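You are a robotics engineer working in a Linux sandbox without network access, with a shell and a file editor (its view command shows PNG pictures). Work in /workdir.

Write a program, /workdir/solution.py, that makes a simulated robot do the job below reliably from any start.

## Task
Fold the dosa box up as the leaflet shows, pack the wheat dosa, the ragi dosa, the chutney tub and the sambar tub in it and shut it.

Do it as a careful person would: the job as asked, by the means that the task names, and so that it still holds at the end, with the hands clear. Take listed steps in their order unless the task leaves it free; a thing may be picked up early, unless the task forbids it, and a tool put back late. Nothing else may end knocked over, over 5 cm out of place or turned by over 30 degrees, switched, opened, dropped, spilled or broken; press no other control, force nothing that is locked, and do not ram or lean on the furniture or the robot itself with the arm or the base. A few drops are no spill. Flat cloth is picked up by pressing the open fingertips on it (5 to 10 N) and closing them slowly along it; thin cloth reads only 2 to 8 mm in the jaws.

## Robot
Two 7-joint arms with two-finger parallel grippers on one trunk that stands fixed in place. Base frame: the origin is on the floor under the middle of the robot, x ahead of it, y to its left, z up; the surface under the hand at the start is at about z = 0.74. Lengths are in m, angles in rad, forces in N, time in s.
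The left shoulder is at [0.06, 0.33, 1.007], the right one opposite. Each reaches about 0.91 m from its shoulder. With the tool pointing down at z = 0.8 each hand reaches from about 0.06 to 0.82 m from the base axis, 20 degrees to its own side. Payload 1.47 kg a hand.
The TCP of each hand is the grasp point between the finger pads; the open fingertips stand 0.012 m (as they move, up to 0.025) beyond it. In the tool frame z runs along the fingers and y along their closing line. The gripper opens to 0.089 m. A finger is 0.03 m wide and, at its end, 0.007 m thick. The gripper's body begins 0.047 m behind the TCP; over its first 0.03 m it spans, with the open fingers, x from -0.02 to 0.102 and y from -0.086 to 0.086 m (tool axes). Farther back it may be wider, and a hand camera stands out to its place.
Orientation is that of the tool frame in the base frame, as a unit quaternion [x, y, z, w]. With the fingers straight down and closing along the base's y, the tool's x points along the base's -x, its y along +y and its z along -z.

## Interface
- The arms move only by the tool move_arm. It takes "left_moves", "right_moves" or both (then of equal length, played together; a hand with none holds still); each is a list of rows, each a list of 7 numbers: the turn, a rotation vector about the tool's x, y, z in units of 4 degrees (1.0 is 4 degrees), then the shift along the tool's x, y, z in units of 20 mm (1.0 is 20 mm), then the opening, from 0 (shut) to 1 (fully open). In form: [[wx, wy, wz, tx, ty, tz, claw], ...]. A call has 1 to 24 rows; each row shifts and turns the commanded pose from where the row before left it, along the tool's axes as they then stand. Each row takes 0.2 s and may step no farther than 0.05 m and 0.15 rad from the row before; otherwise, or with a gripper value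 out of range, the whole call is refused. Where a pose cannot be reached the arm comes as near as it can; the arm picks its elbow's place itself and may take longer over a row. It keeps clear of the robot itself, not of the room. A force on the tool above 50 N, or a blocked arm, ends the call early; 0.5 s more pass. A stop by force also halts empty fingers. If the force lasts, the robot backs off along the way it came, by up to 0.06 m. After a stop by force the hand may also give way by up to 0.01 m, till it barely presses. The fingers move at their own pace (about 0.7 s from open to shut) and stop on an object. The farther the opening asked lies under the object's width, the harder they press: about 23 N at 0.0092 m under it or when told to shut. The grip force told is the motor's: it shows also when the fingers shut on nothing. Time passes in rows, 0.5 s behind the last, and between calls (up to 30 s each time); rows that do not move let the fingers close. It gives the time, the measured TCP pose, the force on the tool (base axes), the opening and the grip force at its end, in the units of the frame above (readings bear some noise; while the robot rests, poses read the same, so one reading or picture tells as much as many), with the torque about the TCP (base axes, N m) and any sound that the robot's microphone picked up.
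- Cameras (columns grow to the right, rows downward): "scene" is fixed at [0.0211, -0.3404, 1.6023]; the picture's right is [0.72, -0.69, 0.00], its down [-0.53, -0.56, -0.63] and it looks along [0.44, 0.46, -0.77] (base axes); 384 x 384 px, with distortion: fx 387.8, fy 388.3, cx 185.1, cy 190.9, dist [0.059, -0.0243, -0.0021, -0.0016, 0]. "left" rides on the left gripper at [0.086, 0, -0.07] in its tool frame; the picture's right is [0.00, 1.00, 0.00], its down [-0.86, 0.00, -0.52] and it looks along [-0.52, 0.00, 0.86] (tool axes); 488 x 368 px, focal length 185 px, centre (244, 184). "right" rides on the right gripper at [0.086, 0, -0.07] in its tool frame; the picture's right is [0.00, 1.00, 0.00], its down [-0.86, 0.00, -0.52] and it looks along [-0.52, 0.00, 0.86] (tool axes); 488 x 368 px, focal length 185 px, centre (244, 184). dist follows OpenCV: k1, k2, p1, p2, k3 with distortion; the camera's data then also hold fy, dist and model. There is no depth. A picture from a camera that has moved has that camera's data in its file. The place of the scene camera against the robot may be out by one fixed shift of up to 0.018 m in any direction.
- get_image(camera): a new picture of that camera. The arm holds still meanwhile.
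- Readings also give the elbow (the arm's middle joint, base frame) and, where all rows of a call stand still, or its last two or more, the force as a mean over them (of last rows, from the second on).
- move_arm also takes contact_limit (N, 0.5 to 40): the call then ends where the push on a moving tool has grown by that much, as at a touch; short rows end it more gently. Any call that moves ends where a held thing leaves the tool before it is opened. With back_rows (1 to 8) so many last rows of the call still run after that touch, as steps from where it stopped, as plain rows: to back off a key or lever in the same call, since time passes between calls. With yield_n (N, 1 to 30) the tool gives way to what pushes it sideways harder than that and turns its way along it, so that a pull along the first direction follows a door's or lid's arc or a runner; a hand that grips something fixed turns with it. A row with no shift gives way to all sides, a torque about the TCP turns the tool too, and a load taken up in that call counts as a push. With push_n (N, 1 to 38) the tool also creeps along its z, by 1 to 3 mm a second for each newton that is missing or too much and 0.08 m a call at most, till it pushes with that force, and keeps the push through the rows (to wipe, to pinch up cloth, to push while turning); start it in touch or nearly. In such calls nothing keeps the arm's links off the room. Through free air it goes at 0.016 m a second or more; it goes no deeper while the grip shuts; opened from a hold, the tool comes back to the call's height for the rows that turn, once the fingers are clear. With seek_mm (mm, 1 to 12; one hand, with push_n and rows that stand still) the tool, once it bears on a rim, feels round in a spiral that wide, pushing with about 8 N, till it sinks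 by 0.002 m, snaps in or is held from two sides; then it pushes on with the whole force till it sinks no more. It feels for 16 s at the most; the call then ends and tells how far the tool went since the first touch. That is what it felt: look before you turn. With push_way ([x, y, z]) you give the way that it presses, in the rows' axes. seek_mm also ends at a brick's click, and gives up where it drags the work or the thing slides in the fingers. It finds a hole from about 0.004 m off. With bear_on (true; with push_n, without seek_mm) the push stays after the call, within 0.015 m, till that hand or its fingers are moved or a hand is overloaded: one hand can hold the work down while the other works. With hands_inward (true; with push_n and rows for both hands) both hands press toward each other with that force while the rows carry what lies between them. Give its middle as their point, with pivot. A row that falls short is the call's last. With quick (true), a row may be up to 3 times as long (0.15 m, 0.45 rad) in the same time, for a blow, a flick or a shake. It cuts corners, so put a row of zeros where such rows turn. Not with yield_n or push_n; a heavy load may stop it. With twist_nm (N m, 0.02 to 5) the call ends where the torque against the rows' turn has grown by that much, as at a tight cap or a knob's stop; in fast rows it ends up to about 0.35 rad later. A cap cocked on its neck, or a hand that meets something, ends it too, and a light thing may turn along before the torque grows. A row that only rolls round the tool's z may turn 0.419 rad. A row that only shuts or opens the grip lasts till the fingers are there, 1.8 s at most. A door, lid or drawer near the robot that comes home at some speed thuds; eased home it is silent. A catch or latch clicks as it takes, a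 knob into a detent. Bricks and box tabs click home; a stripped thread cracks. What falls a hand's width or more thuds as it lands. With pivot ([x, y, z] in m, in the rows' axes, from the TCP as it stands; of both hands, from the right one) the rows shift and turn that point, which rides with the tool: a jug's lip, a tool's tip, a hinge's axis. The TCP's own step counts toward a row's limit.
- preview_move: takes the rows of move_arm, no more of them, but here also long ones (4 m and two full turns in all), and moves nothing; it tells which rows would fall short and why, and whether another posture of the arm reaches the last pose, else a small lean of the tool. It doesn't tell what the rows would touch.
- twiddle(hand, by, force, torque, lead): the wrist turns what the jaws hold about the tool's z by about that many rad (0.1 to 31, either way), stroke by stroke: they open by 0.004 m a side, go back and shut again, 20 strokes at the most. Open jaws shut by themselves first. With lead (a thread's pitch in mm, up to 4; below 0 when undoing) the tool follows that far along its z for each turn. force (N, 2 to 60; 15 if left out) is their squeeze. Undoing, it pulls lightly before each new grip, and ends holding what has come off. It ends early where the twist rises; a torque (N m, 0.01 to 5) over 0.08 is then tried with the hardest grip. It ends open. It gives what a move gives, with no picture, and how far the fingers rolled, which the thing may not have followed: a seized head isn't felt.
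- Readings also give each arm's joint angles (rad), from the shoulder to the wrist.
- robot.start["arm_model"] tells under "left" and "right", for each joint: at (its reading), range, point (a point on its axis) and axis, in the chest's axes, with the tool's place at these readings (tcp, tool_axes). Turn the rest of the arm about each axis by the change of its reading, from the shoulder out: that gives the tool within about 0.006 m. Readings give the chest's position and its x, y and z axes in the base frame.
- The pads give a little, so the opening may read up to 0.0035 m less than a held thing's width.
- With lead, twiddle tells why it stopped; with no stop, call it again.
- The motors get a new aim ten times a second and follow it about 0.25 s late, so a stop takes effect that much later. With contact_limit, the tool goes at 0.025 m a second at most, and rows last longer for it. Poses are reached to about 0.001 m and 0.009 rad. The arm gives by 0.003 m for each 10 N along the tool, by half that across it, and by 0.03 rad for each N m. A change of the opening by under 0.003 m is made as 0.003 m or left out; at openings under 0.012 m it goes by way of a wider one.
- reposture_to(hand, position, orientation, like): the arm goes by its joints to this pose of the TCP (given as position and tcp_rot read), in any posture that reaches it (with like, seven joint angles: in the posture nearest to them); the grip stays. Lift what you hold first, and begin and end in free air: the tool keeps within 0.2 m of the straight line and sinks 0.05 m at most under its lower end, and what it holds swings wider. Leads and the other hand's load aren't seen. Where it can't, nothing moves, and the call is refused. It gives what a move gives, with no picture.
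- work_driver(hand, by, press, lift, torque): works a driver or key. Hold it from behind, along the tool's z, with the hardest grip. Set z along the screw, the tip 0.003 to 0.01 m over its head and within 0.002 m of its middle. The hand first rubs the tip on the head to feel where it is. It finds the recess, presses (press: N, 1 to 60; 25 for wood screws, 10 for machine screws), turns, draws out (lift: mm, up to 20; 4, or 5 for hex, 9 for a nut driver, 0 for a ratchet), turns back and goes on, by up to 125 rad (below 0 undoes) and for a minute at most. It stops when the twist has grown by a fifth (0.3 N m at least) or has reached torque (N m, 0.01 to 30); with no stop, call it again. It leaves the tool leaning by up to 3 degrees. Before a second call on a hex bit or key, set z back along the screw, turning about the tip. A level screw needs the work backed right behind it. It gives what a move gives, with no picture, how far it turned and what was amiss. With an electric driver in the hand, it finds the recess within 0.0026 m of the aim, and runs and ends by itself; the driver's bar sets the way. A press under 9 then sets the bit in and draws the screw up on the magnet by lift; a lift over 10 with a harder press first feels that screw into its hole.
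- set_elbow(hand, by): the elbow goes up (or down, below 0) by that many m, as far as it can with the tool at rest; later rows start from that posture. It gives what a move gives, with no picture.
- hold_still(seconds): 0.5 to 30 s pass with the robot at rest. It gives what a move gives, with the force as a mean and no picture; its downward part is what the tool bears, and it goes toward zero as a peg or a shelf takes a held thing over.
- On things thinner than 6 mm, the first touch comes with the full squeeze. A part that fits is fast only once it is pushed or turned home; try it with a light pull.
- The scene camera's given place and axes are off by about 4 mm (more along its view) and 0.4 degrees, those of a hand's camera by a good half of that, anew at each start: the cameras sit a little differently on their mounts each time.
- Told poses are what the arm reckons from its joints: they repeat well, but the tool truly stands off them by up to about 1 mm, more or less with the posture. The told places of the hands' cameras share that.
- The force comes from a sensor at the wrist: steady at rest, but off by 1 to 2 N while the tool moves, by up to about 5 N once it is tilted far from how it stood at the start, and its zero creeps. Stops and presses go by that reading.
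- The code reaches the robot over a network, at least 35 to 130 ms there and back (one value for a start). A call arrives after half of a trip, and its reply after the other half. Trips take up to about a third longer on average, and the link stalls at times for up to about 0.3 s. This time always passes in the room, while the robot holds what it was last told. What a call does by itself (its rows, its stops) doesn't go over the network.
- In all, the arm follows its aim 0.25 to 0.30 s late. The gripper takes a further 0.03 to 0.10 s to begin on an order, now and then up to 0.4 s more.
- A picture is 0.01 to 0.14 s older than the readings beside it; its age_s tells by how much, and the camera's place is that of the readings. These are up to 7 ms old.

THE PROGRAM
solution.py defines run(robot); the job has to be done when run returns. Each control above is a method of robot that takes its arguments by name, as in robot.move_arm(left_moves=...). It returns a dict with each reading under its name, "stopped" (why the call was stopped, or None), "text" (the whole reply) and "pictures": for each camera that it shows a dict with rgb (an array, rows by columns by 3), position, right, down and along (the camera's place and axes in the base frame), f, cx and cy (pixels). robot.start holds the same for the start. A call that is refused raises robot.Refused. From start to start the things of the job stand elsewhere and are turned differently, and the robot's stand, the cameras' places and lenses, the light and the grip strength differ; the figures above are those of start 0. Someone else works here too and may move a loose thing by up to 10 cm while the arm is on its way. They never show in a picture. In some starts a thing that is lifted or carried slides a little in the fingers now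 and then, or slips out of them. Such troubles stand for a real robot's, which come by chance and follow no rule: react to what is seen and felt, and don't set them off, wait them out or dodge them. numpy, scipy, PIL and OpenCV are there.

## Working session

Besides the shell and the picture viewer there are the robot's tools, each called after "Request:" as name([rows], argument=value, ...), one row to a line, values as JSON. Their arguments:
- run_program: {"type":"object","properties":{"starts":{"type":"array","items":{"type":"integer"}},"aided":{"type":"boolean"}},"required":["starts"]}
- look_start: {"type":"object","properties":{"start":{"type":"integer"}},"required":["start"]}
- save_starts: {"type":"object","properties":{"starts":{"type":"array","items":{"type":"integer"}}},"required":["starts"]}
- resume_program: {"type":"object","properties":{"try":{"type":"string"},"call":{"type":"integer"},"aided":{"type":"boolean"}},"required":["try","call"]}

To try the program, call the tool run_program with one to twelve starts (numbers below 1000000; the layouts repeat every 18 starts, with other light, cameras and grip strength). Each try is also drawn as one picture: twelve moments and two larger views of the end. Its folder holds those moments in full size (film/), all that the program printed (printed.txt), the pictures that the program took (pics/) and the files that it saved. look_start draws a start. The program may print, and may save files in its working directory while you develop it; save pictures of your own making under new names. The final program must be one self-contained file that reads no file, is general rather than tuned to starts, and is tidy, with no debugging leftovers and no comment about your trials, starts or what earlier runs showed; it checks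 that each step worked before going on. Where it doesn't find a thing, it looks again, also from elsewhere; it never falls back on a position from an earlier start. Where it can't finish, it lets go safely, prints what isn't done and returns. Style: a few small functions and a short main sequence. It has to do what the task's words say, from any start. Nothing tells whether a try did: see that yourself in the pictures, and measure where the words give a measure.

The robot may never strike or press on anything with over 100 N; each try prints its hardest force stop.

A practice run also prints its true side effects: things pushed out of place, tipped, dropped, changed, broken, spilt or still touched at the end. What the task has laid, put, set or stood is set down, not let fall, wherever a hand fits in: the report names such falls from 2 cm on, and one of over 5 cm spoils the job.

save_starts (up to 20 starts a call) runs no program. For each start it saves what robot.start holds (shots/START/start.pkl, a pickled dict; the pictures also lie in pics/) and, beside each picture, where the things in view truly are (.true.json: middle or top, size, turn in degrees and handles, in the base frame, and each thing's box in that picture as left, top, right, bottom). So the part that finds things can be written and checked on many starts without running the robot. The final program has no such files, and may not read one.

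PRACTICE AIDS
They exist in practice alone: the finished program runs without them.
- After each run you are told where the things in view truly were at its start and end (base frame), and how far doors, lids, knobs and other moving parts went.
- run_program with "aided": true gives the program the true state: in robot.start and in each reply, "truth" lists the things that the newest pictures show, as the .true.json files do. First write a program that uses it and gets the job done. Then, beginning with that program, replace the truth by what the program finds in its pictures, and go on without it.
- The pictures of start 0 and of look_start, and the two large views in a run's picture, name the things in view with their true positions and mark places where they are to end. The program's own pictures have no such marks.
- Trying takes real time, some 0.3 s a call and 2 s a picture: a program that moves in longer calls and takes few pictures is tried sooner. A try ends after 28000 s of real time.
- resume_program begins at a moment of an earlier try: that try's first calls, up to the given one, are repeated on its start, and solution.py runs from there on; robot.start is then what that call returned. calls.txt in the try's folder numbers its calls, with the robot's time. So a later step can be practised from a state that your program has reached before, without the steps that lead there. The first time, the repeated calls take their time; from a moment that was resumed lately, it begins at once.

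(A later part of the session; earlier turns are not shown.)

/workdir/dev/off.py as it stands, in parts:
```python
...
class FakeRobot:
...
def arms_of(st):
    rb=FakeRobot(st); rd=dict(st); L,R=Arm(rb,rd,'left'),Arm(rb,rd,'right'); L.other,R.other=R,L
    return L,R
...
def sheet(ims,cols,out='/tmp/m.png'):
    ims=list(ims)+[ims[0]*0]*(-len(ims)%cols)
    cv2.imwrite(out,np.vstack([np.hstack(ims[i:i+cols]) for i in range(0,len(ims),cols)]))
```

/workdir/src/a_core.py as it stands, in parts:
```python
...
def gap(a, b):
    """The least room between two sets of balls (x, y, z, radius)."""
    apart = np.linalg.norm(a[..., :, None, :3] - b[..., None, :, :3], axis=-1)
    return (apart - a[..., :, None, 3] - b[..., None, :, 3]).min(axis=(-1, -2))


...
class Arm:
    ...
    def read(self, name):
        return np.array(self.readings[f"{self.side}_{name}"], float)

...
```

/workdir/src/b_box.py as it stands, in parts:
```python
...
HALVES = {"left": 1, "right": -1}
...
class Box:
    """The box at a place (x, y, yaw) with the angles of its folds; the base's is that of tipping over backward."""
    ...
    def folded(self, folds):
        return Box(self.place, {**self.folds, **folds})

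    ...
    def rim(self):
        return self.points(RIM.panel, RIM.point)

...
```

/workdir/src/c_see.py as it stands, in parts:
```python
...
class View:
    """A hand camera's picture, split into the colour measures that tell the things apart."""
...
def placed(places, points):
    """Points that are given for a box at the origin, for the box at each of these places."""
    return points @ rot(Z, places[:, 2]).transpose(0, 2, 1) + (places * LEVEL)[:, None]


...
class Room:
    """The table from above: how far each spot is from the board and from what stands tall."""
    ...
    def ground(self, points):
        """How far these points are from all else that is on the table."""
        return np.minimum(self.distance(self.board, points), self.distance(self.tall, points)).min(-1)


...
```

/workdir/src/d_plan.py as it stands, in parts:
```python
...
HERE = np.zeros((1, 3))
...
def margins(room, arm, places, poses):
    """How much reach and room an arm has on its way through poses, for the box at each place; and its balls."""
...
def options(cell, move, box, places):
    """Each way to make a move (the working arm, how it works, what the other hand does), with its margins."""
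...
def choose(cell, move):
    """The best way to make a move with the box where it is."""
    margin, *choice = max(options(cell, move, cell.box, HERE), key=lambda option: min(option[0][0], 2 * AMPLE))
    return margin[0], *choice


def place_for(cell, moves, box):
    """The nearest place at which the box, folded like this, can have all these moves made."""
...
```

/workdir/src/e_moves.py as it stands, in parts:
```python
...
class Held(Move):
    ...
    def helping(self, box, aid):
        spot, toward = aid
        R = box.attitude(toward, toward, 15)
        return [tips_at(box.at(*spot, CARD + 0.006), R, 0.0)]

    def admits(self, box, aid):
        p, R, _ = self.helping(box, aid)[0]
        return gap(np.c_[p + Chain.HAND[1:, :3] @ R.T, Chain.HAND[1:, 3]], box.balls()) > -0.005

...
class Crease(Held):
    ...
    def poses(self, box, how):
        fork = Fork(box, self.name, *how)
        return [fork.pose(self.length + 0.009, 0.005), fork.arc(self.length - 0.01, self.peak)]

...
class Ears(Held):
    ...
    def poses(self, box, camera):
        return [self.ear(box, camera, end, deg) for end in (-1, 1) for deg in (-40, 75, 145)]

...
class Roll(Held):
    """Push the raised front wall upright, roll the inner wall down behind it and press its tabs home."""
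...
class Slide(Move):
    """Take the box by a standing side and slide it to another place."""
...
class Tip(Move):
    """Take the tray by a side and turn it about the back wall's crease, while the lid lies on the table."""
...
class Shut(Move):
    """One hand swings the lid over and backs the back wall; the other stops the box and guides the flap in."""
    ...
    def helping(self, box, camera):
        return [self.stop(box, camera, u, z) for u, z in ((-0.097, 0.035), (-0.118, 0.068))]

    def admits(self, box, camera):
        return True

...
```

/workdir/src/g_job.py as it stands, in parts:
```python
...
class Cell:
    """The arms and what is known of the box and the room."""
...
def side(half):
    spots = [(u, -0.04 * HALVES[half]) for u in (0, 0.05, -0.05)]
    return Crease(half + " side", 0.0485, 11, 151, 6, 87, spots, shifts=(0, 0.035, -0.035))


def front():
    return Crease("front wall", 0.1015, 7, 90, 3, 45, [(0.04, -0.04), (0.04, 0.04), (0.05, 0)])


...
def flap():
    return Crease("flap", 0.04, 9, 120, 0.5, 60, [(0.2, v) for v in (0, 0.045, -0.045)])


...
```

Request:
run_program(starts=[0,1,6], aided=true)

```text
start 0: the program ran to its end; ended at 27 s after 16 calls; force stops 0; side effects: none; picture: runs/046_start0/film.png
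truly, at the start (base frame, m): dosa box middle [0.447, 0.21, 0.741], turned -105.0 degrees; wheat dosa middle [0.412, -0.051, 0.765], turned -161.0 degrees; dosa box inside top [0.448, 0.209, 0.743], turned -105.0 degrees; ragi dosa middle [0.431, -0.118, 0.765], turned -166.0 degrees; chutney tub middle [0.501, -0.195, 0.767], turned -164.0 degrees; sambar tub middle [0.414, -0.221, 0.767], turned -164.0 degrees; dosa box left back ear middle [0.586, 0.302, 0.741], turned to 0.0 degrees (shut 90.0, open 0.0); dosa box back wall middle [0.554, 0.181, 0.741], turned to -0.0 degrees (shut 90.0, open 0.0); dosa box left lid wing middle [0.688, 0.264, 0.741], turned to 0.0 degrees (shut 90.0, open 0.0); dosa box lid middle [0.656, 0.154, 0.741], turned to 0.0 degrees (shut 90.0, open 0.0); dosa box left side middle [0.479, 0.331, 0.741], turned to 0.0 degrees (shut 90.0, open 0.0); parts board middle [0.438, -0.141, 0.745], turned -164.0 degrees; dosa box right back ear middle [0.521, 0.06, 0.741], turned to 0.0 degrees (shut 90.0, open 0.0); dosa box lid flap middle [0.753, 0.127, 0.741], turned to 0.0 degrees (shut 90.0, open 0.0); dosa box right lid wing middle [0.629, 0.041, 0.741], turned to 0.0 degrees (shut 90.0, open 0.0); dosa box right side middle [0.414, 0.088, 0.741], turned to 0.0 degrees (shut 90.0, open 0.0)
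truly, at the end (base frame, m): dosa box middle [0.447, 0.21, 0.741], turned -105.0 degrees; wheat dosa middle [0.412, -0.051, 0.765], turned -161.0 degrees; dosa box inside top [0.448, 0.209, 0.743], turned -105.0 degrees; ragi dosa middle [0.431, -0.118, 0.765], turned -166.0 degrees; chutney tub middle [0.501, -0.195, 0.767], turned -164.0 degrees; sambar tub middle [0.414, -0.221, 0.767], turned -164.0 degrees; dosa box front wall middle [0.34, 0.238, 0.741], turned to -0.0 degrees (shut 90.0, open 0.0); dosa box right side middle [0.414, 0.088, 0.741], turned to 0.0 degrees (shut 90.0, open 0.0); dosa box wall top middle [0.313, 0.245, 0.741], turned to -0.0 degrees (shut 90.0, open 0.0); dosa box back wall middle [0.554, 0.181, 0.741], turned to -0.0 degrees (shut 90.0, open 0.0); dosa box left side middle [0.479, 0.331, 0.741], turned to 0.0 degrees (shut 90.0, open 0.0); dosa box right front ear middle [0.306, 0.118, 0.741], turned to -0.0 degrees (shut 90.0, open 0.0); dosa box inner wall middle [0.287, 0.252, 0.741], turned to -0.0 degrees (shut 90.0, open 0.0); dosa box left front ear middle [0.371, 0.36, 0.741], turned to -0.0 degrees (shut 90.0, open 0.0); dosa box right back ear middle [0.521, 0.06, 0.741], turned to 0.0 degrees (shut 90.0, open 0.0); dosa box left back ear middle [0.586, 0.302, 0.741], turned to 0.0 degrees (shut 90.0, open 0.0)
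truly, parts that move: dosa box left back ear turns from 90 (shut) to 0 (open) degrees: 0 at the start, 0 to 0 on the way, 0 at the end; dosa box back wall turns from 90 (shut) to 0 (open) degrees: -0 at the start, -0 to -0 on the way, -0 at the end; dosa box left lid wing turns from 90 (shut) to 0 (open) degrees: 0 at the start, 0 to 0 on the way, 0 at the end; dosa box lid turns from 90 (shut) to 0 (open) degrees: 0 at the start, 0 to 0 on the way, 0 at the end; dosa box left side turns from 90 (shut) to 0 (open) degrees: 0 at the start, 0 to 0 on the way, 0 at the end; dosa box right back ear turns from 90 (shut) to 0 (open) degrees: 0 at the start, 0 to 0 on the way, 0 at the end; dosa box lid flap turns from 90 (shut) to 0 (open) degrees: 0 at the start, 0 to 0 on the way, 0 at the end; dosa box right lid wing turns from 90 (shut) to 0 (open) degrees: 0 at the start, 0 to 0 on the way, 0 at the end
== 0 find the blank (#0 t0)
  #6 t6 survey[0] (0.444 0.208 -15.0) err [-2.6 -3.2  0. ] 
  #16 t27 bearings[1] (0.447 0.209 -15.2) err [-0.1 -0.9 -0.1] 
== finished (#16 t27) mounts [array([ 2.1,  2.4,  1.9,  1.8,  1.1, -2.5]), array([1. , 1.6, 0.7, 0. , 2.2, 1.8])]

start 1: the program ran to its end; ended at 28 s after 17 calls; force stops 0; side effects: none; picture: runs/046_start1/film.png
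truly, at the start (base frame, m): dosa box middle [0.571, 0.182, 0.741], turned 8.0 degrees; wheat dosa middle [0.756, -0.179, 0.765], turned 103.0 degrees; dosa box inside top [0.571, 0.184, 0.743], turned 8.0 degrees; ragi dosa middle [0.688, -0.191, 0.765], turned 98.0 degrees; chutney tub middle [0.603, -0.252, 0.767], turned 100.0 degrees; sambar tub middle [0.587, -0.164, 0.767], turned 100.0 degrees; dosa box left side middle [0.447, 0.165, 0.741], turned to 0.0 degrees (shut 90.0, open 0.0); dosa box left back ear middle [0.432, 0.274, 0.741], turned to 0.0 degrees (shut 90.0, open 0.0); dosa box left front ear middle [0.463, 0.053, 0.741], turned to -0.0 degrees (shut 90.0, open 0.0); dosa box back wall middle [0.556, 0.292, 0.741], turned to -0.0 degrees (shut 90.0, open 0.0); dosa box front wall middle [0.587, 0.072, 0.741], turned to -0.0 degrees (shut 90.0, open 0.0); dosa box wall top middle [0.59, 0.045, 0.741], turned to -0.0 degrees (shut 90.0, open 0.0); dosa box left lid wing middle [0.426, 0.383, 0.741], turned to 0.0 degrees (shut 90.0, open 0.0); dosa box inner wall middle [0.594, 0.019, 0.741], turned to -0.0 degrees (shut 90.0, open 0.0); dosa box lid middle [0.541, 0.396, 0.741], turned to 0.0 degrees (shut 90.0, open 0.0); dosa box right side middle [0.696, 0.2, 0.741], turned to 0.0 degrees (shut 90.0, open 0.0)
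truly, at the end (base frame, m): dosa box middle [0.571, 0.182, 0.741], turned 8.0 degrees; wheat dosa middle [0.756, -0.179, 0.765], turned 103.0 degrees; dosa box inside top [0.571, 0.184, 0.743], turned 8.0 degrees; sambar tub middle [0.587, -0.164, 0.767], turned 100.0 degrees; dosa box left side middle [0.447, 0.165, 0.741], turned to 0.0 degrees (shut 90.0, open 0.0); dosa box left back ear middle [0.432, 0.274, 0.741], turned to 0.0 degrees (shut 90.0, open 0.0); dosa box back wall middle [0.556, 0.292, 0.741], turned to -0.0 degrees (shut 90.0, open 0.0); dosa box left front ear middle [0.463, 0.053, 0.741], turned to -0.0 degrees (shut 90.0, open 0.0); dosa box left lid wing middle [0.426, 0.383, 0.741], turned to 0.0 degrees (shut 90.0, open 0.0); dosa box front wall middle [0.587, 0.072, 0.741], turned to -0.0 degrees (shut 90.0, open 0.0); dosa box lid middle [0.541, 0.396, 0.741], turned to 0.0 degrees (shut 90.0, open 0.0); dosa box wall top middle [0.59, 0.045, 0.741], turned to -0.0 degrees (shut 90.0, open 0.0); dosa box inner wall middle [0.594, 0.019, 0.741], turned to -0.0 degrees (shut 90.0, open 0.0); dosa box right side middle [0.696, 0.2, 0.741], turned to 0.0 degrees (shut 90.0, open 0.0); dosa box lid flap middle [0.527, 0.496, 0.741], turned to 0.0 degrees (shut 90.0, open 0.0); dosa box right back ear middle [0.68, 0.309, 0.741], turned to 0.0 degrees (shut 90.0, open 0.0)
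truly, parts that move: dosa box left side turns from 90 (shut) to 0 (open) degrees: 0 at the start, 0 to 0 on the way, 0 at the end; dosa box left back ear turns from 90 (shut) to 0 (open) degrees: 0 at the start, 0 to 0 on the way, 0 at the end; dosa box left front ear turns from 90 (shut) to 0 (open) degrees: -0 at the start, -0 to -0 on the way, -0 at the end; dosa box back wall turns from 90 (shut) to 0 (open) degrees: -0 at the start, -0 to -0 on the way, -0 at the end; dosa box front wall turns from 90 (shut) to 0 (open) degrees: -0 at the start, -0 to -0 on the way, -0 at the end; dosa box wall top turns from 90 (shut) to 0 (open) degrees: -0 at the start, -0 to -0 on the way, -0 at the end; dosa box left lid wing turns from 90 (shut) to 0 (open) degrees: 0 at the start, 0 to 0 on the way, 0 at the end; dosa box inner wall turns from 90 (shut) to 0 (open) degrees: -0 at the start, -0 to -0 on the way, -0 at the end
== 0 find the blank (#0 t0)
  #6 t6 survey[0] (0.568 0.181 98.3) err [-1.1  3.   0.2] 
  #17 t28 bearings[1] (0.571 0.181 98.1) err [-0.7  0.1  0.2] 
== finished (#17 t28) mounts [array([-0. ,  2.3,  4. ,  1.2,  1.5, -5.3]), array([ 1.1, -1. , -0.2,  4. , -2.1, -0.4])]

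start 6: the program ran to its end; ended at 28 s after 16 calls; force stops 0; side effects: none; picture: runs/046_start6/film.png
truly, at the start (base frame, m): dosa box middle [0.507, 0.193, 0.741], turned -118.0 degrees; wheat dosa middle [0.641, -0.094, 0.765], turned 145.0 degrees; dosa box inside top [0.509, 0.192, 0.743], turned -118.0 degrees; ragi dosa middle [0.599, -0.15, 0.765], turned 140.0 degrees; chutney tub middle [0.577, -0.252, 0.767], turned 142.0 degrees; sambar tub middle [0.506, -0.197, 0.767], turned 142.0 degrees; dosa box back wall middle [0.605, 0.141, 0.741], turned to -0.0 degrees (shut 90.0, open 0.0); dosa box left side middle [0.566, 0.304, 0.741], turned to 0.0 degrees (shut 90.0, open 0.0); dosa box left back ear middle [0.663, 0.252, 0.741], turned to 0.0 degrees (shut 90.0, open 0.0); dosa box front wall middle [0.409, 0.245, 0.741], turned to -0.0 degrees (shut 90.0, open 0.0); dosa box right side middle [0.448, 0.082, 0.741], turned to 0.0 degrees (shut 90.0, open 0.0); dosa box left front ear middle [0.467, 0.356, 0.741], turned to -0.0 degrees (shut 90.0, open 0.0); dosa box wall top middle [0.385, 0.258, 0.741], turned to -0.0 degrees (shut 90.0, open 0.0); dosa box right back ear middle [0.545, 0.03, 0.741], turned to 0.0 degrees (shut 90.0, open 0.0); dosa box inner wall middle [0.361, 0.271, 0.741], turned to -0.0 degrees (shut 90.0, open 0.0); dosa box lid middle [0.698, 0.091, 0.741], turned to 0.0 degrees (shut 90.0, open 0.0)
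truly, at the end (base frame, m): dosa box middle [0.507, 0.193, 0.741], turned -118.0 degrees; wheat dosa middle [0.641, -0.094, 0.765], turned 145.0 degrees; dosa box inside top [0.509, 0.192, 0.743], turned -118.0 degrees; ragi dosa middle [0.599, -0.15, 0.765], turned 140.0 degrees; chutney tub middle [0.577, -0.252, 0.767], turned 142.0 degrees; sambar tub middle [0.506, -0.197, 0.767], turned 142.0 degrees; dosa box front wall middle [0.409, 0.245, 0.741], turned to -0.0 degrees (shut 90.0, open 0.0); dosa box right side middle [0.448, 0.082, 0.741], turned to 0.0 degrees (shut 90.0, open 0.0); dosa box wall top middle [0.385, 0.258, 0.741], turned to -0.0 degrees (shut 90.0, open 0.0); dosa box back wall middle [0.605, 0.141, 0.741], turned to -0.0 degrees (shut 90.0, open 0.0); dosa box right front ear middle [0.349, 0.135, 0.741], turned to -0.0 degrees (shut 90.0, open 0.0); dosa box inner wall middle [0.361, 0.271, 0.741], turned to -0.0 degrees (shut 90.0, open 0.0); dosa box left side middle [0.566, 0.304, 0.741], turned to 0.0 degrees (shut 90.0, open 0.0); dosa box right back ear middle [0.545, 0.03, 0.741], turned to 0.0 degrees (shut 90.0, open 0.0); dosa box left front ear middle [0.467, 0.356, 0.741], turned to -0.0 degrees (shut 90.0, open 0.0); dosa box left back ear middle [0.663, 0.252, 0.741], turned to 0.0 degrees (shut 90.0, open 0.0)
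truly, parts that move: dosa box back wall turns from 90 (shut) to 0 (open) degrees: -0 at the start, -0 to -0 on the way, -0 at the end; dosa box left side turns from 90 (shut) to 0 (open) degrees: 0 at the start, 0 to 0 on the way, 0 at the end; dosa box left back ear turns from 90 (shut) to 0 (open) degrees: 0 at the start, 0 to 0 on the way, 0 at the end; dosa box front wall turns from 90 (shut) to 0 (open) degrees: -0 at the start, -0 to -0 on the way, -0 at the end; dosa box right side turns from 90 (shut) to 0 (open) degrees: 0 at the start, 0 to 0 on the way, 0 at the end; dosa box left front ear turns from 90 (shut) to 0 (open) degrees: -0 at the start, -0 to -0 on the way, -0 at the end; dosa box wall top turns from 90 (shut) to 0 (open) degrees: -0 at the start, -0 to -0 on the way, -0 at the end; dosa box right back ear turns from 90 (shut) to 0 (open) degrees: 0 at the start, 0 to 0 on the way, 0 at the end
== 0 find the blank (#0 t0)
  #6 t7 survey[0] (0.504 0.193 -28.1) err [-2.4 -1.2 -0.2] 
  #16 t28 bearings[1] (0.507 0.193 -28.1) err [-0.1  0.1 -0.2] 
== finished (#16 t28) mounts [array([-0.3,  1.5,  1.1,  2.2,  0.4, -4.9]), array([-0.5,  2.5, -2.3, -0.1,  2. ,  0.9])]
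```

```bash
cd /workdir; ls -la --time-style=full-iso runs/046_start*/ | head -40; ls -la --time-style=full-iso runs/046_start0/pics | head -5;  ls -la --time-style=full-iso runs/046_start6/pics | head -5
```

```text
runs/046_start0/:
total 3612
drwxr-xr-x  4 agent agent    4096 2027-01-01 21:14:03.479740826 +0000 .
drwxr-xr-x 49 agent agent    4096 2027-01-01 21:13:30.999739273 +0000 ..
-rw-r--r--  1 agent agent     327 1970-01-01 00:00:00.000000000 +0000 calls.txt
drwxr-xr-x  2 agent agent    4096 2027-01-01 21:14:03.471740825 +0000 film
-rw-r--r--  1 agent agent  821808 1970-01-01 00:00:00.000000000 +0000 film.png
-rw-r--r--  1 agent agent 2785024 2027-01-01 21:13:58.548033317 +0000 log.pkl
drwxr-xr-x  2 agent agent    4096 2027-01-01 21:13:57.566159393 +0000 pics
-rw-r--r--  1 agent agent     266 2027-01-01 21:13:58.503740588 +0000 printed.txt
-rw-r--r--  1 agent agent   64236 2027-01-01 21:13:30.691174627 +0000 solution.py

runs/046_start1/:
total 3612
drwxr-xr-x  4 agent agent    4096 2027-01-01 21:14:05.247740910 +0000 .
drwxr-xr-x 49 agent agent    4096 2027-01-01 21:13:30.999739273 +0000 ..
-rw-r--r--  1 agent agent     350 1970-01-01 00:00:00.000000000 +0000 calls.txt
drwxr-xr-x  2 agent agent    4096 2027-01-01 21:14:05.235740910 +0000 film
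-rw-r--r--  1 agent agent  877748 1970-01-01 00:00:00.000000000 +0000 film.png
-rw-r--r--  1 agent agent 2724644 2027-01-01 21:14:00.202389312 +0000 log.pkl
drwxr-xr-x  2 agent agent    4096 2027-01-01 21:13:59.256040012 +0000 pics
-rw-r--r--  1 agent agent     270 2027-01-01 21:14:00.155740667 +0000 printed.txt
-rw-r--r--  1 agent agent   64236 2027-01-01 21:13:30.649296484 +0000 solution.py

runs/046_start6/:
total 3832
drwxr-xr-x  4 agent agent    4096 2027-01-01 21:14:03.159740810 +0000 .
drwxr-xr-x 49 agent agent    4096 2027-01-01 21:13:30.999739273 +0000 ..
-rw-r--r--  1 agent agent     327 1970-01-01 00:00:00.000000000 +0000 calls.txt
drwxr-xr-x  2 agent agent    4096 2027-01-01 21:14:03.151740810 +0000 film
-rw-r--r--  1 agent agent  881706 1970-01-01 00:00:00.000000000 +0000 film.png
-rw-r--r--  1 agent agent 2947271 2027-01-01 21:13:58.263487413 +0000 log.pkl
drwxr-xr-x  2 agent agent    4096 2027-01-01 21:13:57.220346868 +0000 pics
-rw-r--r--  1 agent agent     272 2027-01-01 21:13:58.219740574 +0000 printed.txt
-rw-r--r--  1 agent agent   64236 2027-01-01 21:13:31.008525390 +0000 solution.py
total 2188
drwxr-xr-x 2 agent agent   4096 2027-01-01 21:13:57.566159393 +0000 .
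drwxr-xr-x 4 agent agent   4096 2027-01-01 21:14:03.479740826 +0000 ..
-rw-r--r-- 1 agent agent    195 1970-01-01 00:00:00.000000000 +0000 000_left.json
-rw-r--r-- 1 agent agent 231814 1970-01-01 00:00:00.000000000 +0000 000_left.png
total 2452
drwxr-xr-x 2 agent agent   4096 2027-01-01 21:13:57.220346868 +0000 .
drwxr-xr-x 4 agent agent   4096 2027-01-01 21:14:03.159740810 +0000 ..
-rw-r--r-- 1 agent agent    195 1970-01-01 00:00:00.000000000 +0000 000_left.json
-rw-r--r-- 1 agent agent 297211 1970-01-01 00:00:00.000000000 +0000 000_left.png
```

```bash
cd /workdir; cat >> dev/off.py <<'EOF'
def load(run):
    d=glob.glob(f'/workdir/runs/{run}')[0] if '_' in run else glob.glob(f'/workdir/runs/{run}_*')[0]
    return pickle.load(open(d+'/log.pkl','rb'))
def cell_of(L,k):
    st=L['states'][k]; c=Cell(FakeRobot({**L['start'],**st['start']}))
    c.box=Box(*st['box']); c.span=st['span']
    if st['room']: c.room=Room.__new__(Room); vars(c.room).update(st['room'])
    for a,(m,w) in zip(c.arms,st['arms']): a.mount=m
    return c
def view_of(L,i,mounts=None):
    p=L['pics'][i]; pic={**p['picture'],'rgb':cv2.imdecode(p['picture']['rgb'],1)}
    st={**L['start'],**p['readings'],'pictures':{p['side']:pic}}
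    arms=dict(zip(HALVES,arms_of(st))); a=arms[p['side']]
    if mounts: a.mount=mounts[p['side']]
    v=View(a); v.rgb=pic['rgb']; v.truth=p['truth']
    return v
def entry(L,k):
    e=L['log'][k]; return e,[view_of(L,i,e['mounts']) for i in e['pics']]
def plan_map(cell,boxes,size=2):
    r=cell.room; im=np.full(r.board.shape+(3,),255,np.uint8); im[r.board<0]=(80,140,200); im[r.tall<0]=(90,90,90)
    im[Room.CELLS[...,0]<r.front]=(200,200,200)
    im=cv2.resize(im,None,fx=size,fy=size,interpolation=cv2.INTER_NEAREST)
    for b,col in zip(boxes,[(0,0,0),(0,0,255),(0,160,0),(255,0,0),(255,0,255)]):
        for p in b.rim():
            i,j=((p-Room.CELLS[0,0])/Room.CELL*size)[:2]; cv2.circle(im,(int(j),int(i)),0,col,-1)
    return np.ascontiguousarray(im[::-1,::-1][20*size:200*size,50*size:-50*size])
EOF
cat > dev/plan_test.py <<'EOF'
exec(open('/workdir/dev/off.py').read())
ims=[]
def show(c,moves):
    out=[]
    for m in moves:
        mg,arm,how,aid=choose(c,m); out.append('%s %.0f %s%s'%(getattr(m,'name',type(m).__name__),mg*1000,arm.side[0],how))
    print('    ',' | '.join(out))
for run in sys.argv[1:]:
    L=load(run); c=cell_of(L,1); boxes=[c.box]; t=time.time()
    print(run,c.box.place.round(3),'front',c.room.front); show(c,map(side,HALVES))
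    try:
        first, second = sorted(map(side, HALVES), key=lambda move: -choose(c, move)[0])
        c.box=c.box.folded({first.name:87})
        moves=[front(), second, *map(Ears, HALVES), Roll()]
        g=place_for(c,moves,c.box.folded({second.name:87})); print('  A',g.round(3),'%.1fs'%(time.time()-t)); show(c,[Slide(c.box,g)])
        c.box=Box(g,c.box.folds); boxes.append(c.box); show(c,[second]); c.box=c.box.folded({second.name:87}); show(c,moves)
        c.box=c.box.folded({**Roll.LOCKED,'left back ear':83,'right back ear':83})
        moves=[flap(), *map(wing, HALVES), Tip(88, 36)]; t=time.time()
        g=place_for(c,moves,c.box); print('  B',g.round(3),'%.1fs'%(time.time()-t)); show(c,[Slide(c.box,g)])
        c.box=Box(g,c.box.folds); boxes.append(c.box); show(c,moves[-1:]); c.box=c.box.folded({'base':32,'back wall':32}); show(c,moves[:-1]+[Tip(0)])
        c.box=c.box.folded({'base':0,'back wall':24,'left wing':87,'right wing':87,'flap':60})
        moves=[Shut()]+([Lay()] if 'Lay' in globals() else []); t=time.time()
        g=place_for(c,moves,c.box); print('  C',g.round(3),'%.1fs'%(time.time()-t)); show(c,[Slide(c.box,g)])
        c.box=Box(g,c.box.folds); boxes.append(c.box); show(c,moves)
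    except Trouble as e: print('  TROUBLE',e)
    ims.append(plan_map(c,boxes))
sheet(ims,3)
EOF
python dev/plan_test.py 046_start0 046_start1 046_start6
```

```text
046_start0 [  0.447   0.209 -15.167] front 0.22000000000000003
     left side 36 l(False, 0) | right side 45 r(True, -0.035)
  TROUBLE there is no room on the table to work on the box
046_start1 [ 0.571  0.181 98.069] front 0.41000000000000003
     left side 52 r(False, 0) | right side 10 l(True, 0.035)
  A [  0.437   0.024 108.   ] 72.9s
     Slide 41 l(1, 180)
     right side 35 l(False, 0.035)
     front wall -8 r(False, 0) | right side 35 l(False, 0.035) | Ears 2 r-90 | Ears -8 l-90 | Roll 19 r-90
  B [  0.515  -0.008 108.   ] 8.9s
     Slide 43 l(1, 180)
     Tip 53 r(1, 0)
     flap 21 l(False, 0) | left wing 50 r(False, 0) | right wing 21 l(False, 0) | Tip 47 r(-1, 0)
  C [  0.515  -0.008 108.   ] 2.2s
     Slide 45 l(1, 0)
     Shut 41 l-90
046_start6 [  0.507   0.193 -28.133] front 0.27
     left side 35 l(True, 0.035) | right side 47 r(True, -0.035)
  A [  0.307   0.024 108.   ] 20.7s
     Slide 43 l(-1, 0)
     left side 30 l(False, 0.035)
     front wall 22 r(False, 0) | left side 30 l(False, 0.035) | Ears 6 r90 | Ears 4 l-90 | Roll 19 r-90
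  B [ 0.359 -0.072 84.   ] 20.6s
     Slide 43 l(-1, 0)
     Tip 21 l(1, 0)
     flap 21 l(False, 0) | left wing 25 r(False, 0) | right wing 20 r(False, 0) | Tip 38 r(-1, 0)
  C [ 0.359 -0.072 84.   ] 2.2s
     Slide 43 l(1, 0)
     Shut 38 l-90
```

View /tmp/m.png

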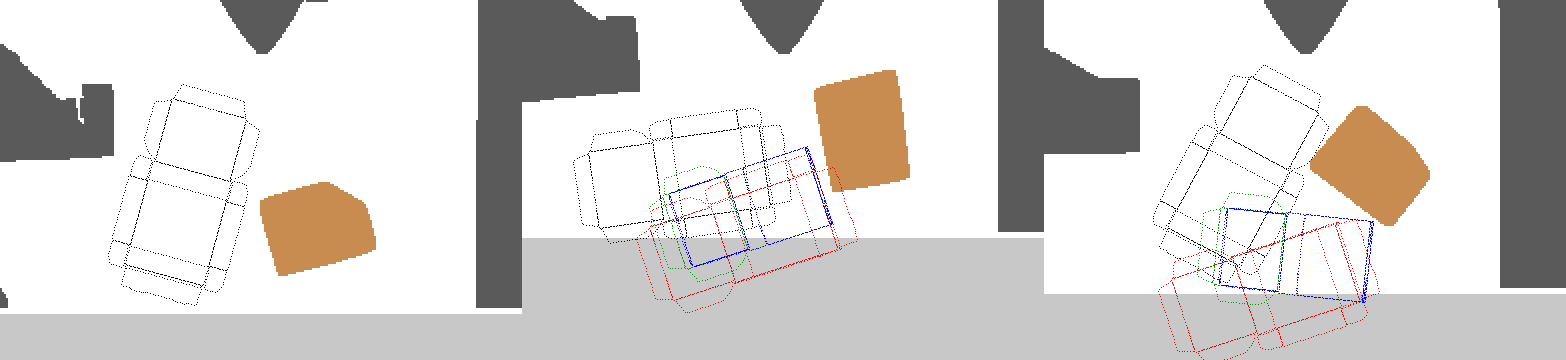

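```bash
cd /workdir; cat > /tmp/t.py <<'EOF'
exec(open('/workdir/dev/off.py').read())
c=cell_of(load('046_start0'),1)
c.box=c.box.folded({'left side':87,'right side':87})
for m in [front(),*map(side,HALVES),*map(Ears,HALVES),Roll()]:
    print(type(m).__name__,getattr(m,'name',getattr(m,'half','')))
    for arm in c.arms:
        helps=[(aid,*margins(c.room,arm.other,HERE,m.helping(c.box,aid))) for aid in m.helps if m.admits(c.box,aid)]
        for how in m.ways:
            mg,balls=margins(c.room,arm,HERE,m.poses(c.box,how))
            best=max(helps,key=lambda h:min(h[1][0],gap(balls,h[2])[0]+.015))
            print('   ',arm.side,how,'%.0f'%(mg[0]*1000),best[0],'%.0f gap %.0f'%(best[1][0]*1000,gap(balls,best[2])[0]*1000))
EOF
python /tmp/t.py; grep -n "def fold_ears" -A32 dev/prim.py; grep -n "def hold" -A14 dev/prim.py
```

```text
Crease front wall
    left (False, 0) -829 ((0.04, -0.04), 315) 73 gap 56
    left (True, 0) -820 ((0.04, -0.04), 315) 73 gap 13
    right (False, 0) 67 ((0.04, 0.04), 45) 56 gap -18
    right (True, 0) 67 ((0.04, 0.04), 45) 56 gap -18
Crease left side
    left (False, 0) 36 ((0.05, -0.04), 315) 67 gap 44
    left (True, 0) 36 ((0.05, -0.04), 315) 67 gap 4
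    left (False, 0.035) 30 ((0.05, -0.04), 315) 67 gap 61
    left (True, 0.035) 30 ((0.05, -0.04), 315) 67 gap 32
    left (False, -0.035) 26 ((0.05, -0.04), 315) 67 gap 34
    left (True, -0.035) 26 ((-0.05, -0.04), 225) 26 gap 28
    right (False, 0) -7802 ((0.05, -0.04), 0) 102 gap 3
    right (True, 0) -7808 ((0.05, -0.04), 0) 102 gap 2
    right (False, 0.035) -7906 ((0.05, -0.04), 0) 102 gap 1
    right (True, 0.035) -7907 ((0.05, -0.04), 0) 102 gap 0
    right (False, -0.035) -7161 ((0.05, -0.04), 0) 102 gap -16
    right (True, -0.035) -7175 ((0.05, -0.04), 0) 102 gap -16
Crease right side
    left (False, 0) 28 ((-0.05, 0.04), 225) 52 gap -69
    left (True, 0) 28 ((-0.05, 0.04), 225) 52 gap -69
    left (False, 0.035) 10 ((-0.05, 0.04), 270) 30 gap -61
    left (True, 0.035) 10 ((-0.05, 0.04), 270) 30 gap -61
    left (False, -0.035) 32 ((-0.05, 0.04), 180) 25 gap -73
    left (True, -0.035) 32 ((-0.05, 0.04), 180) 25 gap -73
    right (False, 0) 28 ((0.05, 0.04), 90) 58 gap 44
    right (True, 0) 28 ((0.05, 0.04), 45) 56 gap 4
    right (False, 0.035) 10 ((0.05, 0.04), 90) 58 gap 36
    right (True, 0.035) 10 ((-0.05, 0.04), 90) 45 gap 9
    right (False, -0.035) 30 ((0.05, 0.04), 90) 58 gap 58
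    right (True, -0.035) 46 ((0.05, 0.04), 45) 56 gap 32
Ears left
    left 90 -35 ((0.03, -0.035), 270) 33 gap 17
    left -90 -0 ((-0.03, -0.035), 315) 66 gap -13
    right 90 -7673 ((-0.03, -0.035), 315) 77 gap -57
    right -90 -7675 ((-0.03, -0.035), 315) 77 gap -58
Ears right
    left -90 1 ((-0.03, 0.035), 315) 39 gap -67
    left 90 1 ((-0.03, 0.035), 315) 39 gap -67
    right -90 -12 ((0, 0.035), 90) 50 gap 36
    right 90 32 ((0.03, 0.035), 135) 10 gap -13
Roll 
    left 90 6 ((0.035, -0.035), 315) 71 gap 4
    left -90 6 ((0.035, -0.035), 315) 71 gap 4
    right 90 62 ((0.035, 0.035), 45) 61 gap -20
    right -90 -10 ((0.035, 0.035), 45) 61 gap -20
171:def fold_ears(A, box, s):
172-    g = SIGN[s]
173-    for end in (-1, 1):
174-        R = box.att(g * 90, 90 - 90 * end, 6)
175-        def F(deg, z=0.010):
176-            c, n = np.cos(np.radians(deg)), np.sin(np.radians(deg))
177-            u = 0.0833 + 0.036 * c + 0.0015 * n + 0.0065 * np.tanh(n / 0.25)
178-            v = 0.1022 - 0.036 * n + 0.0015 * c + 0.015 * np.tanh(c / 0.25)
179-            return box.at(end * u, g * v, z) - R[:, 2] * tip(0), R, 0
180-        travel(A, 0.85, **{s: F(-40)})
181-        A.go(s, *[F(a) for a in (-15, 10, 35, 60, 75, 90, 105, 120, 133, 145)], step=0.01)
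182-        A.call('hold_still', seconds=4); frep(A, s, box, 'ear'); A.truth(s)
183-        A.go(s, F(120), F(105), F(90), F(75), F(65), F(60, 0.07), step=0.02)
184-    F = lambda r, z: fork(box, (0, g * 0.1015), g * 90, r, z, w=0)
185-    A.go(s, F(0.025, 0.07), F(0.025, 0.035), F(0.012, 0.035))
186-    A.go(s, F(0.0, 0.035), step=0.003, contact_limit=3); frep(A, s, box, 'side')
187-    A.go(s, F(0.02, 0.035), F(0.02, 0.08)); A.truth(s)
188-
189-
190-BACK = 0.0055
191-
192-
193-class Jaws:
194-    """Poses of a hand whose jaws close across a crease: r runs outward from the crease, z up from the table."""
195-
196-    def __init__(self, box, hinge, out, camera):
197-        self.box, self.hinge, self.out, self.camera = box, np.array(hinge, float), out, camera
198-        self.e = box.R @ heading(out)
199-        self.dz = 0.0
200-
201-    def pose(self, r, z, w, tilt, inner, back=False):
202-        R = self.box.att(self.camera, self.out, tilt)
203-        y = np.sign(self.e @ R[:, 1]) * (-1 if inner else 1) * (w / 2 + BACK * back)
72:def hold_pose(box, u, v, camera, lean_to, lean, w=0.05):
73-    R = box.att(camera, lean_to, lean)
74-    p = box.at(u, v, 0) - R @ [0, 0, tip(w)]
75-    p[2] = box.o[2] + 0.003 - lowest(R, w) + 0.002
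76-    return p, R, w
77-
78-
79-def bear(A, s, force=30):
80-    """Press the card onto the table and keep pressing."""
81-    p, R, _ = A.cmd[s]
82-    flat = np.array([1, 1, 0])
83-    way = unit(-Z + 0.12 * unit((SHOULDER[s] - p) * flat) - 0.3 * R[:, 2] * flat)
84-    A.go(s, (), (), push_n=force, bear_on=True, push_way=list(R.T @ way))
85-    print('   bear', s, A.force(s))
86-
```

```bash
cd /workdir; for r in 022 024 025 027 028 030 038 039 040; do echo == $r; grep -h truth runs/${r}_start0/printed.txt | sed -n '1p;$p' | cut -c1-200; done; grep -h -B1 -A1 truth runs/025_start0/printed.txt | cut -c1-200 | head -40; sed -n '/^def run/,$p' runs/024_start0/solution.py;  sed -n '/^def run/,$p' runs/022_start0/solution.py
```

```text
== 022
   truth ([0.447, 0.21, 0.741], -105.0, 0) 
   truth ([0.484, 0.214, 0.742], -98.0, 0) fw=69 iw=10 lbe=-3 lfe=-22 ls=78 rbe=50 rfe=80 rs=68 wt=33
== 024
   truth ([0.452, 0.215, 0.741], -105.0, 0) lbe=-18 lfe=-18 ls=87 rbe=-13 rfe=-14 rs=86
   truth ([0.496, 0.185, 0.742], -105.0, 0) lbe=82 lfe=83 ls=88 rbe=85 rfe=82 rs=87
== 025
   truth ([0.496, 0.185, 0.741], -105.0, 0) lbe=82 lfe=83 ls=88 rbe=85 rfe=82 rs=87
   truth ([0.5, 0.186, 0.741], -105.0, 0) fw=92 iw=13 lbe=82 lfe=108 ls=83 rbe=85 rfe=107 rs=83 wt=63
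== 027
   truth ([0.5, 0.187, 0.741], -105.0, 0) fw=90 iw=30 lbe=82 lfe=90 ls=90 rbe=85 rfe=91 rs=90 wt=98
   truth ([0.498, 0.187, 0.741], -105.0, 0) fw=90 iw=101 lbe=82 lfe=90 ls=90 rbe=85 rfe=90 rs=90 wt=78
== 028
   truth ([0.498, 0.187, 0.741], -105.0, 0) fw=90 iw=101 lbe=82 ls=90 rbe=85 rs=90 wt=78
   truth ([0.391, 0.178, 0.742], -101.0, 0) lbe=82 llw=86 ls=90 rbe=85 rlw=35 rs=90
== 030
   truth ([0.387, 0.171, 0.742], -100.0, 0) iw=88 lbe=82 llw=87 ls=90 rbe=85 rs=90 wt=91
   truth ([0.351, 0.167, 0.742], -101.0, 0) iw=88 lbe=82 llw=86 ls=90 lf=102 rbe=85 rlw=90 rs=90
== 038
   truth ([0.497, 0.186, 0.741], -104.0, 0) fw=89 iw=88 lbe=82 ls=90 rbe=85 rs=90 wt=91
   truth ([0.356, 0.171, 0.741], -101.0, 0) bw=21 lbe=82 llw=88 ls=90 lf=55 rbe=85 rs=90 wt=91
== 039
   truth ([0.497, 0.186, 0.741], -104.0, 0) fw=89 iw=88 lbe=82 ls=90 rbe=85 rs=90 wt=91
   truth ([0.374, 0.288, 0.741], -108.0, 0) bw=33 fw=89 iw=88 lbe=84 ls=89 rbe=88 rlw=86 rs=92 wt=91
== 040
   truth ([0.347, 0.184, 0.741], -97.0, 0) bw=23 fw=89 iw=88 lbe=82 ls=89 l=-2 rbe=85 rlw=86 rs=90 wt=91
   truth ([0.347, 0.184, 0.741], -97.0, 0) bw=23 fw=89 lbe=82 llw=89 ls=89 l=-2 rbe=85 rlw=86 rs=90 wt=91
   truth ([0.496, 0.185, 0.741], -105.0, 0) lbe=82 lfe=83 ls=88 rbe=85 rfe=82 rs=87
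#5 edge l [-202.3   -0.8    0.2] [-6.  -0.5  3.5] w 49.9 other [-5.2 -7.2 30.5] 
   truth ([0.497, 0.185, 0.741], -105.0, 0) lbe=82 lfe=83 ls=88 rbe=85 rfe=82 rs=87
#7 rolled l [-200.8   -1.     5.5] [-5.2  0.3  1.7] w 49.9 other [-4.  -5.7 29.6] 
   truth ([0.498, 0.186, 0.741], -105.0, 0) fw=4 iw=2 lbe=82 lfe=83 ls=88 rbe=85 rfe=82 rs=87 wt=2
#9 passed l [-200.6    2.1    5.1] [-6.3  0.6  3.6] w 50.5 other [-3.8 -5.1 30.6] 
   truth ([0.499, 0.186, 0.741], -105.0, 0) fw=4 iw=2 lbe=82 lfe=82 ls=88 rbe=85 rfe=82 rs=87 wt=2
#11 ridden l [-168.3    0.3   66.4] [-1.6  0.3 -0.7] w 49.9 other [-3.2 -4.5 30.2] 
   truth ([0.499, 0.186, 0.741], -105.0, 0) fw=38 iw=8 lbe=82 lfe=83 ls=87 rbe=85 rfe=82 rs=87 wt=9
#14 up l [-100.2   -0.1   90.8] [-1.6  0.5  0.9] w 49.9 other [-2.8 -4.1 29.9] 
   truth ([0.5, 0.186, 0.741], -105.0, 0) fw=84 iw=6 lbe=82 lfe=89 ls=85 rbe=85 rfe=89 rs=84 wt=7
   truth ([0.5, 0.186, 0.741], -105.0, 0) fw=45 iw=1 lbe=82 lfe=83 ls=85 rbe=85 rfe=82 rs=84 wt=1
None
   truth ([0.5, 0.186, 0.741], -105.0, 0) fw=45 iw=1 lbe=82 lfe=83 ls=85 rbe=85 rfe=82 rs=84 wt=1
#21 over out [ 8.5 86.8] in [ 8.5 86.8] F r,z 1.8 -0.3 grip 18.0 other [-2.4 -3.4 29.5]
   truth ([0.5, 0.186, 0.741], -105.0, 0) fw=90 iw=4 lbe=82 lfe=90 ls=83 rbe=85 rfe=90 rs=83 wt=4
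#23 over out [-10.7  81.3] in [-10.7  81.3] F r,z 4.8 1.2 grip 18.7 other [-2.2 -3.2 29.5]
   truth ([0.5, 0.186, 0.741], -105.0, 0) fw=92 iw=13 lbe=82 lfe=108 ls=83 rbe=85 rfe=106 rs=82 wt=17
#25 over out [-24.1  70.1] in [-24.1  70.1] F r,z 3.3 4.6 grip 18.0 other [-2.1 -2.8 28.9]
   truth ([0.5, 0.186, 0.741], -105.0, 0) fw=92 iw=13 lbe=82 lfe=108 ls=83 rbe=85 rfe=106 rs=82 wt=41
#27 over out [-30.2  58.5] in [-30.2  58.5] F r,z 3.9 6.5 grip 17.7 other [-2.1 -3.  29.2]
   truth ([0.5, 0.186, 0.741], -105.0, 0) fw=92 iw=13 lbe=82 lfe=108 ls=83 rbe=85 rfe=107 rs=83 wt=63
def run(robot):
    A = Arms(robot)
    box = true_box(A, 'left')
    fold_ears(A, box, 'left')
    unbear(A, 'right')
    box = true_box(A, 'right')
    travel(A, 0.87, left=hold_pose(box, 0, 0.035, 90, 90, 10, 0), right=fork(box, (-0.1, -0.1), -90, 0.03, 0.09))
    bear(A, 'left', 25)
    fold_ears(A, box, 'right')
    unbear(A, 'left', 0.1)
    box = true_box(A, 'left')
    A.go('right', (box.at(0, -0.14, 0.14),))
    slide(A, 'left', box, Box(box.at(0.05, -0.02, 0), box.yaw), 1)
    box = true_box(A, 'left')
    s, h = 'left', 'right'
    FLIP[0] = True
    hinge, out, L = np.array([-0.0865, 0.015]), 180, 0.1015
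    print(travel(A, 0.87, **{h: hold_pose(box, 0.04, -0.045, -90, -90, 10, 0.0), s: fork(box, hinge, out, L + 0.009, 0.005)}))
    bear(A, h)
    hinge = lift(A, s, box, hinge, out, L, 11)
    A.go(s, *[arc(box, hinge, out, 0.092, a) for a in (65, 78, 90)], step=0.01)
    A.call('hold_still', seconds=3); frep(A, s, box, 'up'); A.truth(h)
    A.go(s, arc(box, hinge, out, 0.092, 70), fork(box, hinge, out, 0.085, 0.08), step=0.02)
    box = true_box(A, 'left')
    J = Jaws(box, (-0.0865, 0.03), 180, 90)
    P = lambda r, z, w=0, t=0: J.pose(r / 1000, z / 1000, w / 1000, t, True)
    print(travel(A, 0.87, **{s: P(92, 58)})); A.truth(h)
    for pts in (((68, 63), (41, 80), (8, 87)), ((-12, 82),), ((-24, 69),), ((-30, 56),)):
        A.go(s, *[P(*q) for q in pts], (), step=0.008); jrep(A, s, J, 'over'); A.truth(s)
def run(robot):
    A = Arms(robot)
    box = true_box(A, None)
    fold_side(A, box, 'right')
    unbear(A, 'left')
    box = true_box(A, 'left')
    fold_side(A, box, 'left')
    box = true_box(A, 'left')
    fold_ears(A, box, 'left')
    unbear(A, 'right')
    box = true_box(A, 'right')
    travel(A, 0.87, left=hold_pose(box, 0, 0.035, 90, 90, 10), right=fork(box, (-0.1, -0.1), -90, 0.03, 0.09))
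    bear(A, 'left', 15)
    fold_ears(A, box, 'right')
    unbear(A, 'left', 0.1)
    box = true_box(A, 'left')
    A.go('right', (box.at(0, -0.14, 0.14),))
    slide(A, 'left', box, Box(box.at(0.05, -0.02, 0), box.yaw), 1)
    box = true_box(A, 'left')
    s, h = 'left', 'right'
    FLIP[0] = True
    hinge, out, L = np.array([-0.0865, 0.015]), 180, 0.1015
    print(travel(A, 0.87, **{h: hold_pose(box, 0.04, -0.045, -90, -90, 10, 0.04), s: fork(box, hinge, out, L + 0.009, 0.005)}))
    bear(A, h)
    hinge = lift(A, s, box, hinge, out, L, 11)
    A.go(s, *[arc(box, hinge, out, 0.092, a) for a in (65, 78, 90)], step=0.01)
    A.call('hold_still', seconds=3); frep(A, s, box, 'up'); A.truth(h)
```

```bash
cd /workdir; cat > /tmp/t.py <<'EOF'
exec(open('/workdir/dev/off.py').read())
c=cell_of(load('046_start0'),1)
box=Box(folds={'left side':87,'right side':87})
xs=np.arange(.32,.6,.03); ys=np.arange(.3,-.01,-.04)
for yaw in (-15,10):
  places=np.array([(x,y,yaw) for x in xs for y in ys])
  cols=[np.clip(c.room.ground(placed(places,box.rim()[::4])),-.099,.099).reshape(len(xs),-1)]
  for m in [front(),*map(Ears,HALVES),Roll()]:
    cols.append(np.clip(np.max([o[0] for o in options(c,m,box,places)],0),-.099,.099).reshape(len(xs),-1))
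  print('yaw',yaw,'ys',ys.round(2),'ground | front | ears l | ears r | roll')
  for i,x in reversed(list(enumerate(xs))): print('%.2f '%x,' | '.join(' '.join('%3.0f'%(v*1000) for v in col[i]) for col in cols))
EOF
time python /tmp/t.py
```

```text
yaw -15 ys [0.3  0.26 0.22 0.18 0.14 0.1  0.06 0.02] ground | front | ears l | ears r | roll
0.59  -27  10  26  -9 -24 -37 -36 -49 | -99 -12   5   6   6  21  28  28 | -99 -47  -6   2   9   3  -5 -99 | -99 -99 -99 -63 -54 -26 -63 -88 | -99 -22   1   1   2  19  19  19
0.56  -20  18  44  15  -1 -17 -29 -55 | -99   2   6   6  19  21  24  28 | -89 -47  -6   2  13  15  16  11 | -99 -99 -57 -46   6 -17 -55 -93 | -99   0   1   4  19  19  19  19
0.53  -17  25  64  35  25  -4 -35 -60 |  -2   6   6  17  17  19  21  26 | -90 -47  -6   2   8  10  11  13 | -99 -68 -14  10  19 -11 -47 -70 |  -7   1   4  19  19  19  19  23
0.50  -17  28  68  64  33  -9 -41 -66 |   4   3   6  12  17  17  21  28 | -91 -47  -6   2   4   6   7   7 | -99 -61   3   6  11   3 -37 -50 |   1   1  19  19  19  19  24  24
0.47  -17  28  68  62  26 -15 -47 -72 | -99 -15  -9  -1   8  17  24  31 | -65 -47  -6   1   1   2   3  -4 | -79   2   2   2   2  -6 -21 -27 |   1  11  15  19  19  24  24  24
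0.44  -17  28  68  55  18 -21 -54 -78 | -23 -10  -4   4  12  20  27  33 | -40 -25  -0  -1  -1  -0   0  -4 |  -1   2   2   2 -22 -33 -44 -53 | -14 -10   1   8  18  24  24  19
0.41  -17  28  64  39  11 -28 -59 -84 | -26  -5   1   9  17  23  29  35 |  -9  -1  -1  -1  -1  -1  -1   0 |   2   2   2  -4 -41 -62 -73 -79 | -11  -8  -3   2   8  19  24  19
0.38  -10  31  51  15 -11 -33 -64 -91 | -24 -18  -8  13  19  25  32  33 |   1 -99 -99 -99  -1   0  -0  -0 |   2   2   2   2 -35 -74 -99 -97 |  -9  -5  -1   5  11  16  24  19
0.35   -1  39  37   6 -33 -49 -70 -96 | -33 -35 -18   2  22  28  35  32 | -99 -99 -99 -99 -99 -53 -55   1 |   2   2   2   2 -27 -65 -86 -90 | -13  -8   1   7  13  16  19  19
0.32    9  47  30  -8 -41 -66 -83 -99 | -50 -53 -33  -5  24  31  38  31 | -99 -99 -99 -99 -58 -56 -59 -59 |   2   2   2   2 -19 -57 -69 -74 | -32 -35 -15   9  13  17  19  20
yaw 10 ys [0.3  0.26 0.22 0.18 0.14 0.1  0.06 0.02] ground | front | ears l | ears r | roll
0.59  -48 -40 -23  19  14 -28 -60 -95 | -99 -12   7  28  47  51  14 -29 | -83 -79 -65 -20   2   2  17  21 | -99 -99 -76 -99 -99 -99 -99 -99 | -99 -99  -9  19  19  19  19  19
0.56  -47 -32 -27  14  18 -23 -60 -94 | -99  -3  13  28  47  47  21 -20 | -94 -96 -65 -20   2   2  13  17 | -99 -76 -72 -59 -61 -99 -57 -67 | -99 -22   1  19  19  19  19  19
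0.53  -47 -41 -32   8  23 -18 -56 -92 | -12  12  21  28  48  44  30 -12 | -75 -75 -62 -20   2   4  10  14 | -99 -72 -69 -60 -65 -69 -85 -94 | -99  -3   4  19  19  19  19  19
0.50  -45 -35 -37   8  28 -13 -52 -87 |   1  10  20  33  48  40  33   2 | -50 -45 -40 -12   2   4   7  11 | -69 -69 -65 -64 -24 -62 -99 -95 | -22   1   6  19  19  19  19  23
0.47  -44 -40 -37   8  33  -8 -46 -82 |  17  19  26  40  45  37  30  26 | -18 -12  -5   0   2   3   6   3 | -69 -70 -69  -5 -16 -54 -74 -69 |  -5  16  19  19  19  19  20  24
0.44  -48 -40 -37   8  38  -2 -41 -76 |  18  25  33  41  42  35  28  23 |  -1  -0 -20  -0   4   4   6 -13 | -71 -61  -9  18  -6 -44 -47 -51 |   9  16  19  19  19  19  24  24
0.41  -51 -40 -37   8  44   7 -35 -73 |  18  25  33  42  40  33  26  22 | -99 -99 -99 -99 -99  -1   8  -5 | -61 -61  13  24   3 -26 -18 -42 |  10  15  18  19  19  22  24  24
0.38  -40 -37 -17   8  48  11 -32 -69 |   8  26  34  43  38  31  25  24 | -99 -99 -99 -99 -99 -99  -1   3 | -57   4  29  22   4 -14 -25 -47 |  10  14  18  19  23  24  24  24
0.35  -44 -35   1  21  52  16 -28 -64 | -10  12  35  44  37  30  24  23 | -99 -99 -99 -99 -99 -58 -49   3 |  -8  23  27  20   1 -39 -53 -64 |  10  14  17  19  22  24  24  24
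0.32  -35 -23  10  44  42  11 -26 -59 | -35  -7  28  44  36  29  23  22 | -99 -99 -99 -99 -99 -54 -54 -55 |   9  25  25  19   8 -34 -71 -93 |  -9  13  17  19  24  24  24  24
real	0m15.470s
user	0m13.847s
sys	0m1.583s
```

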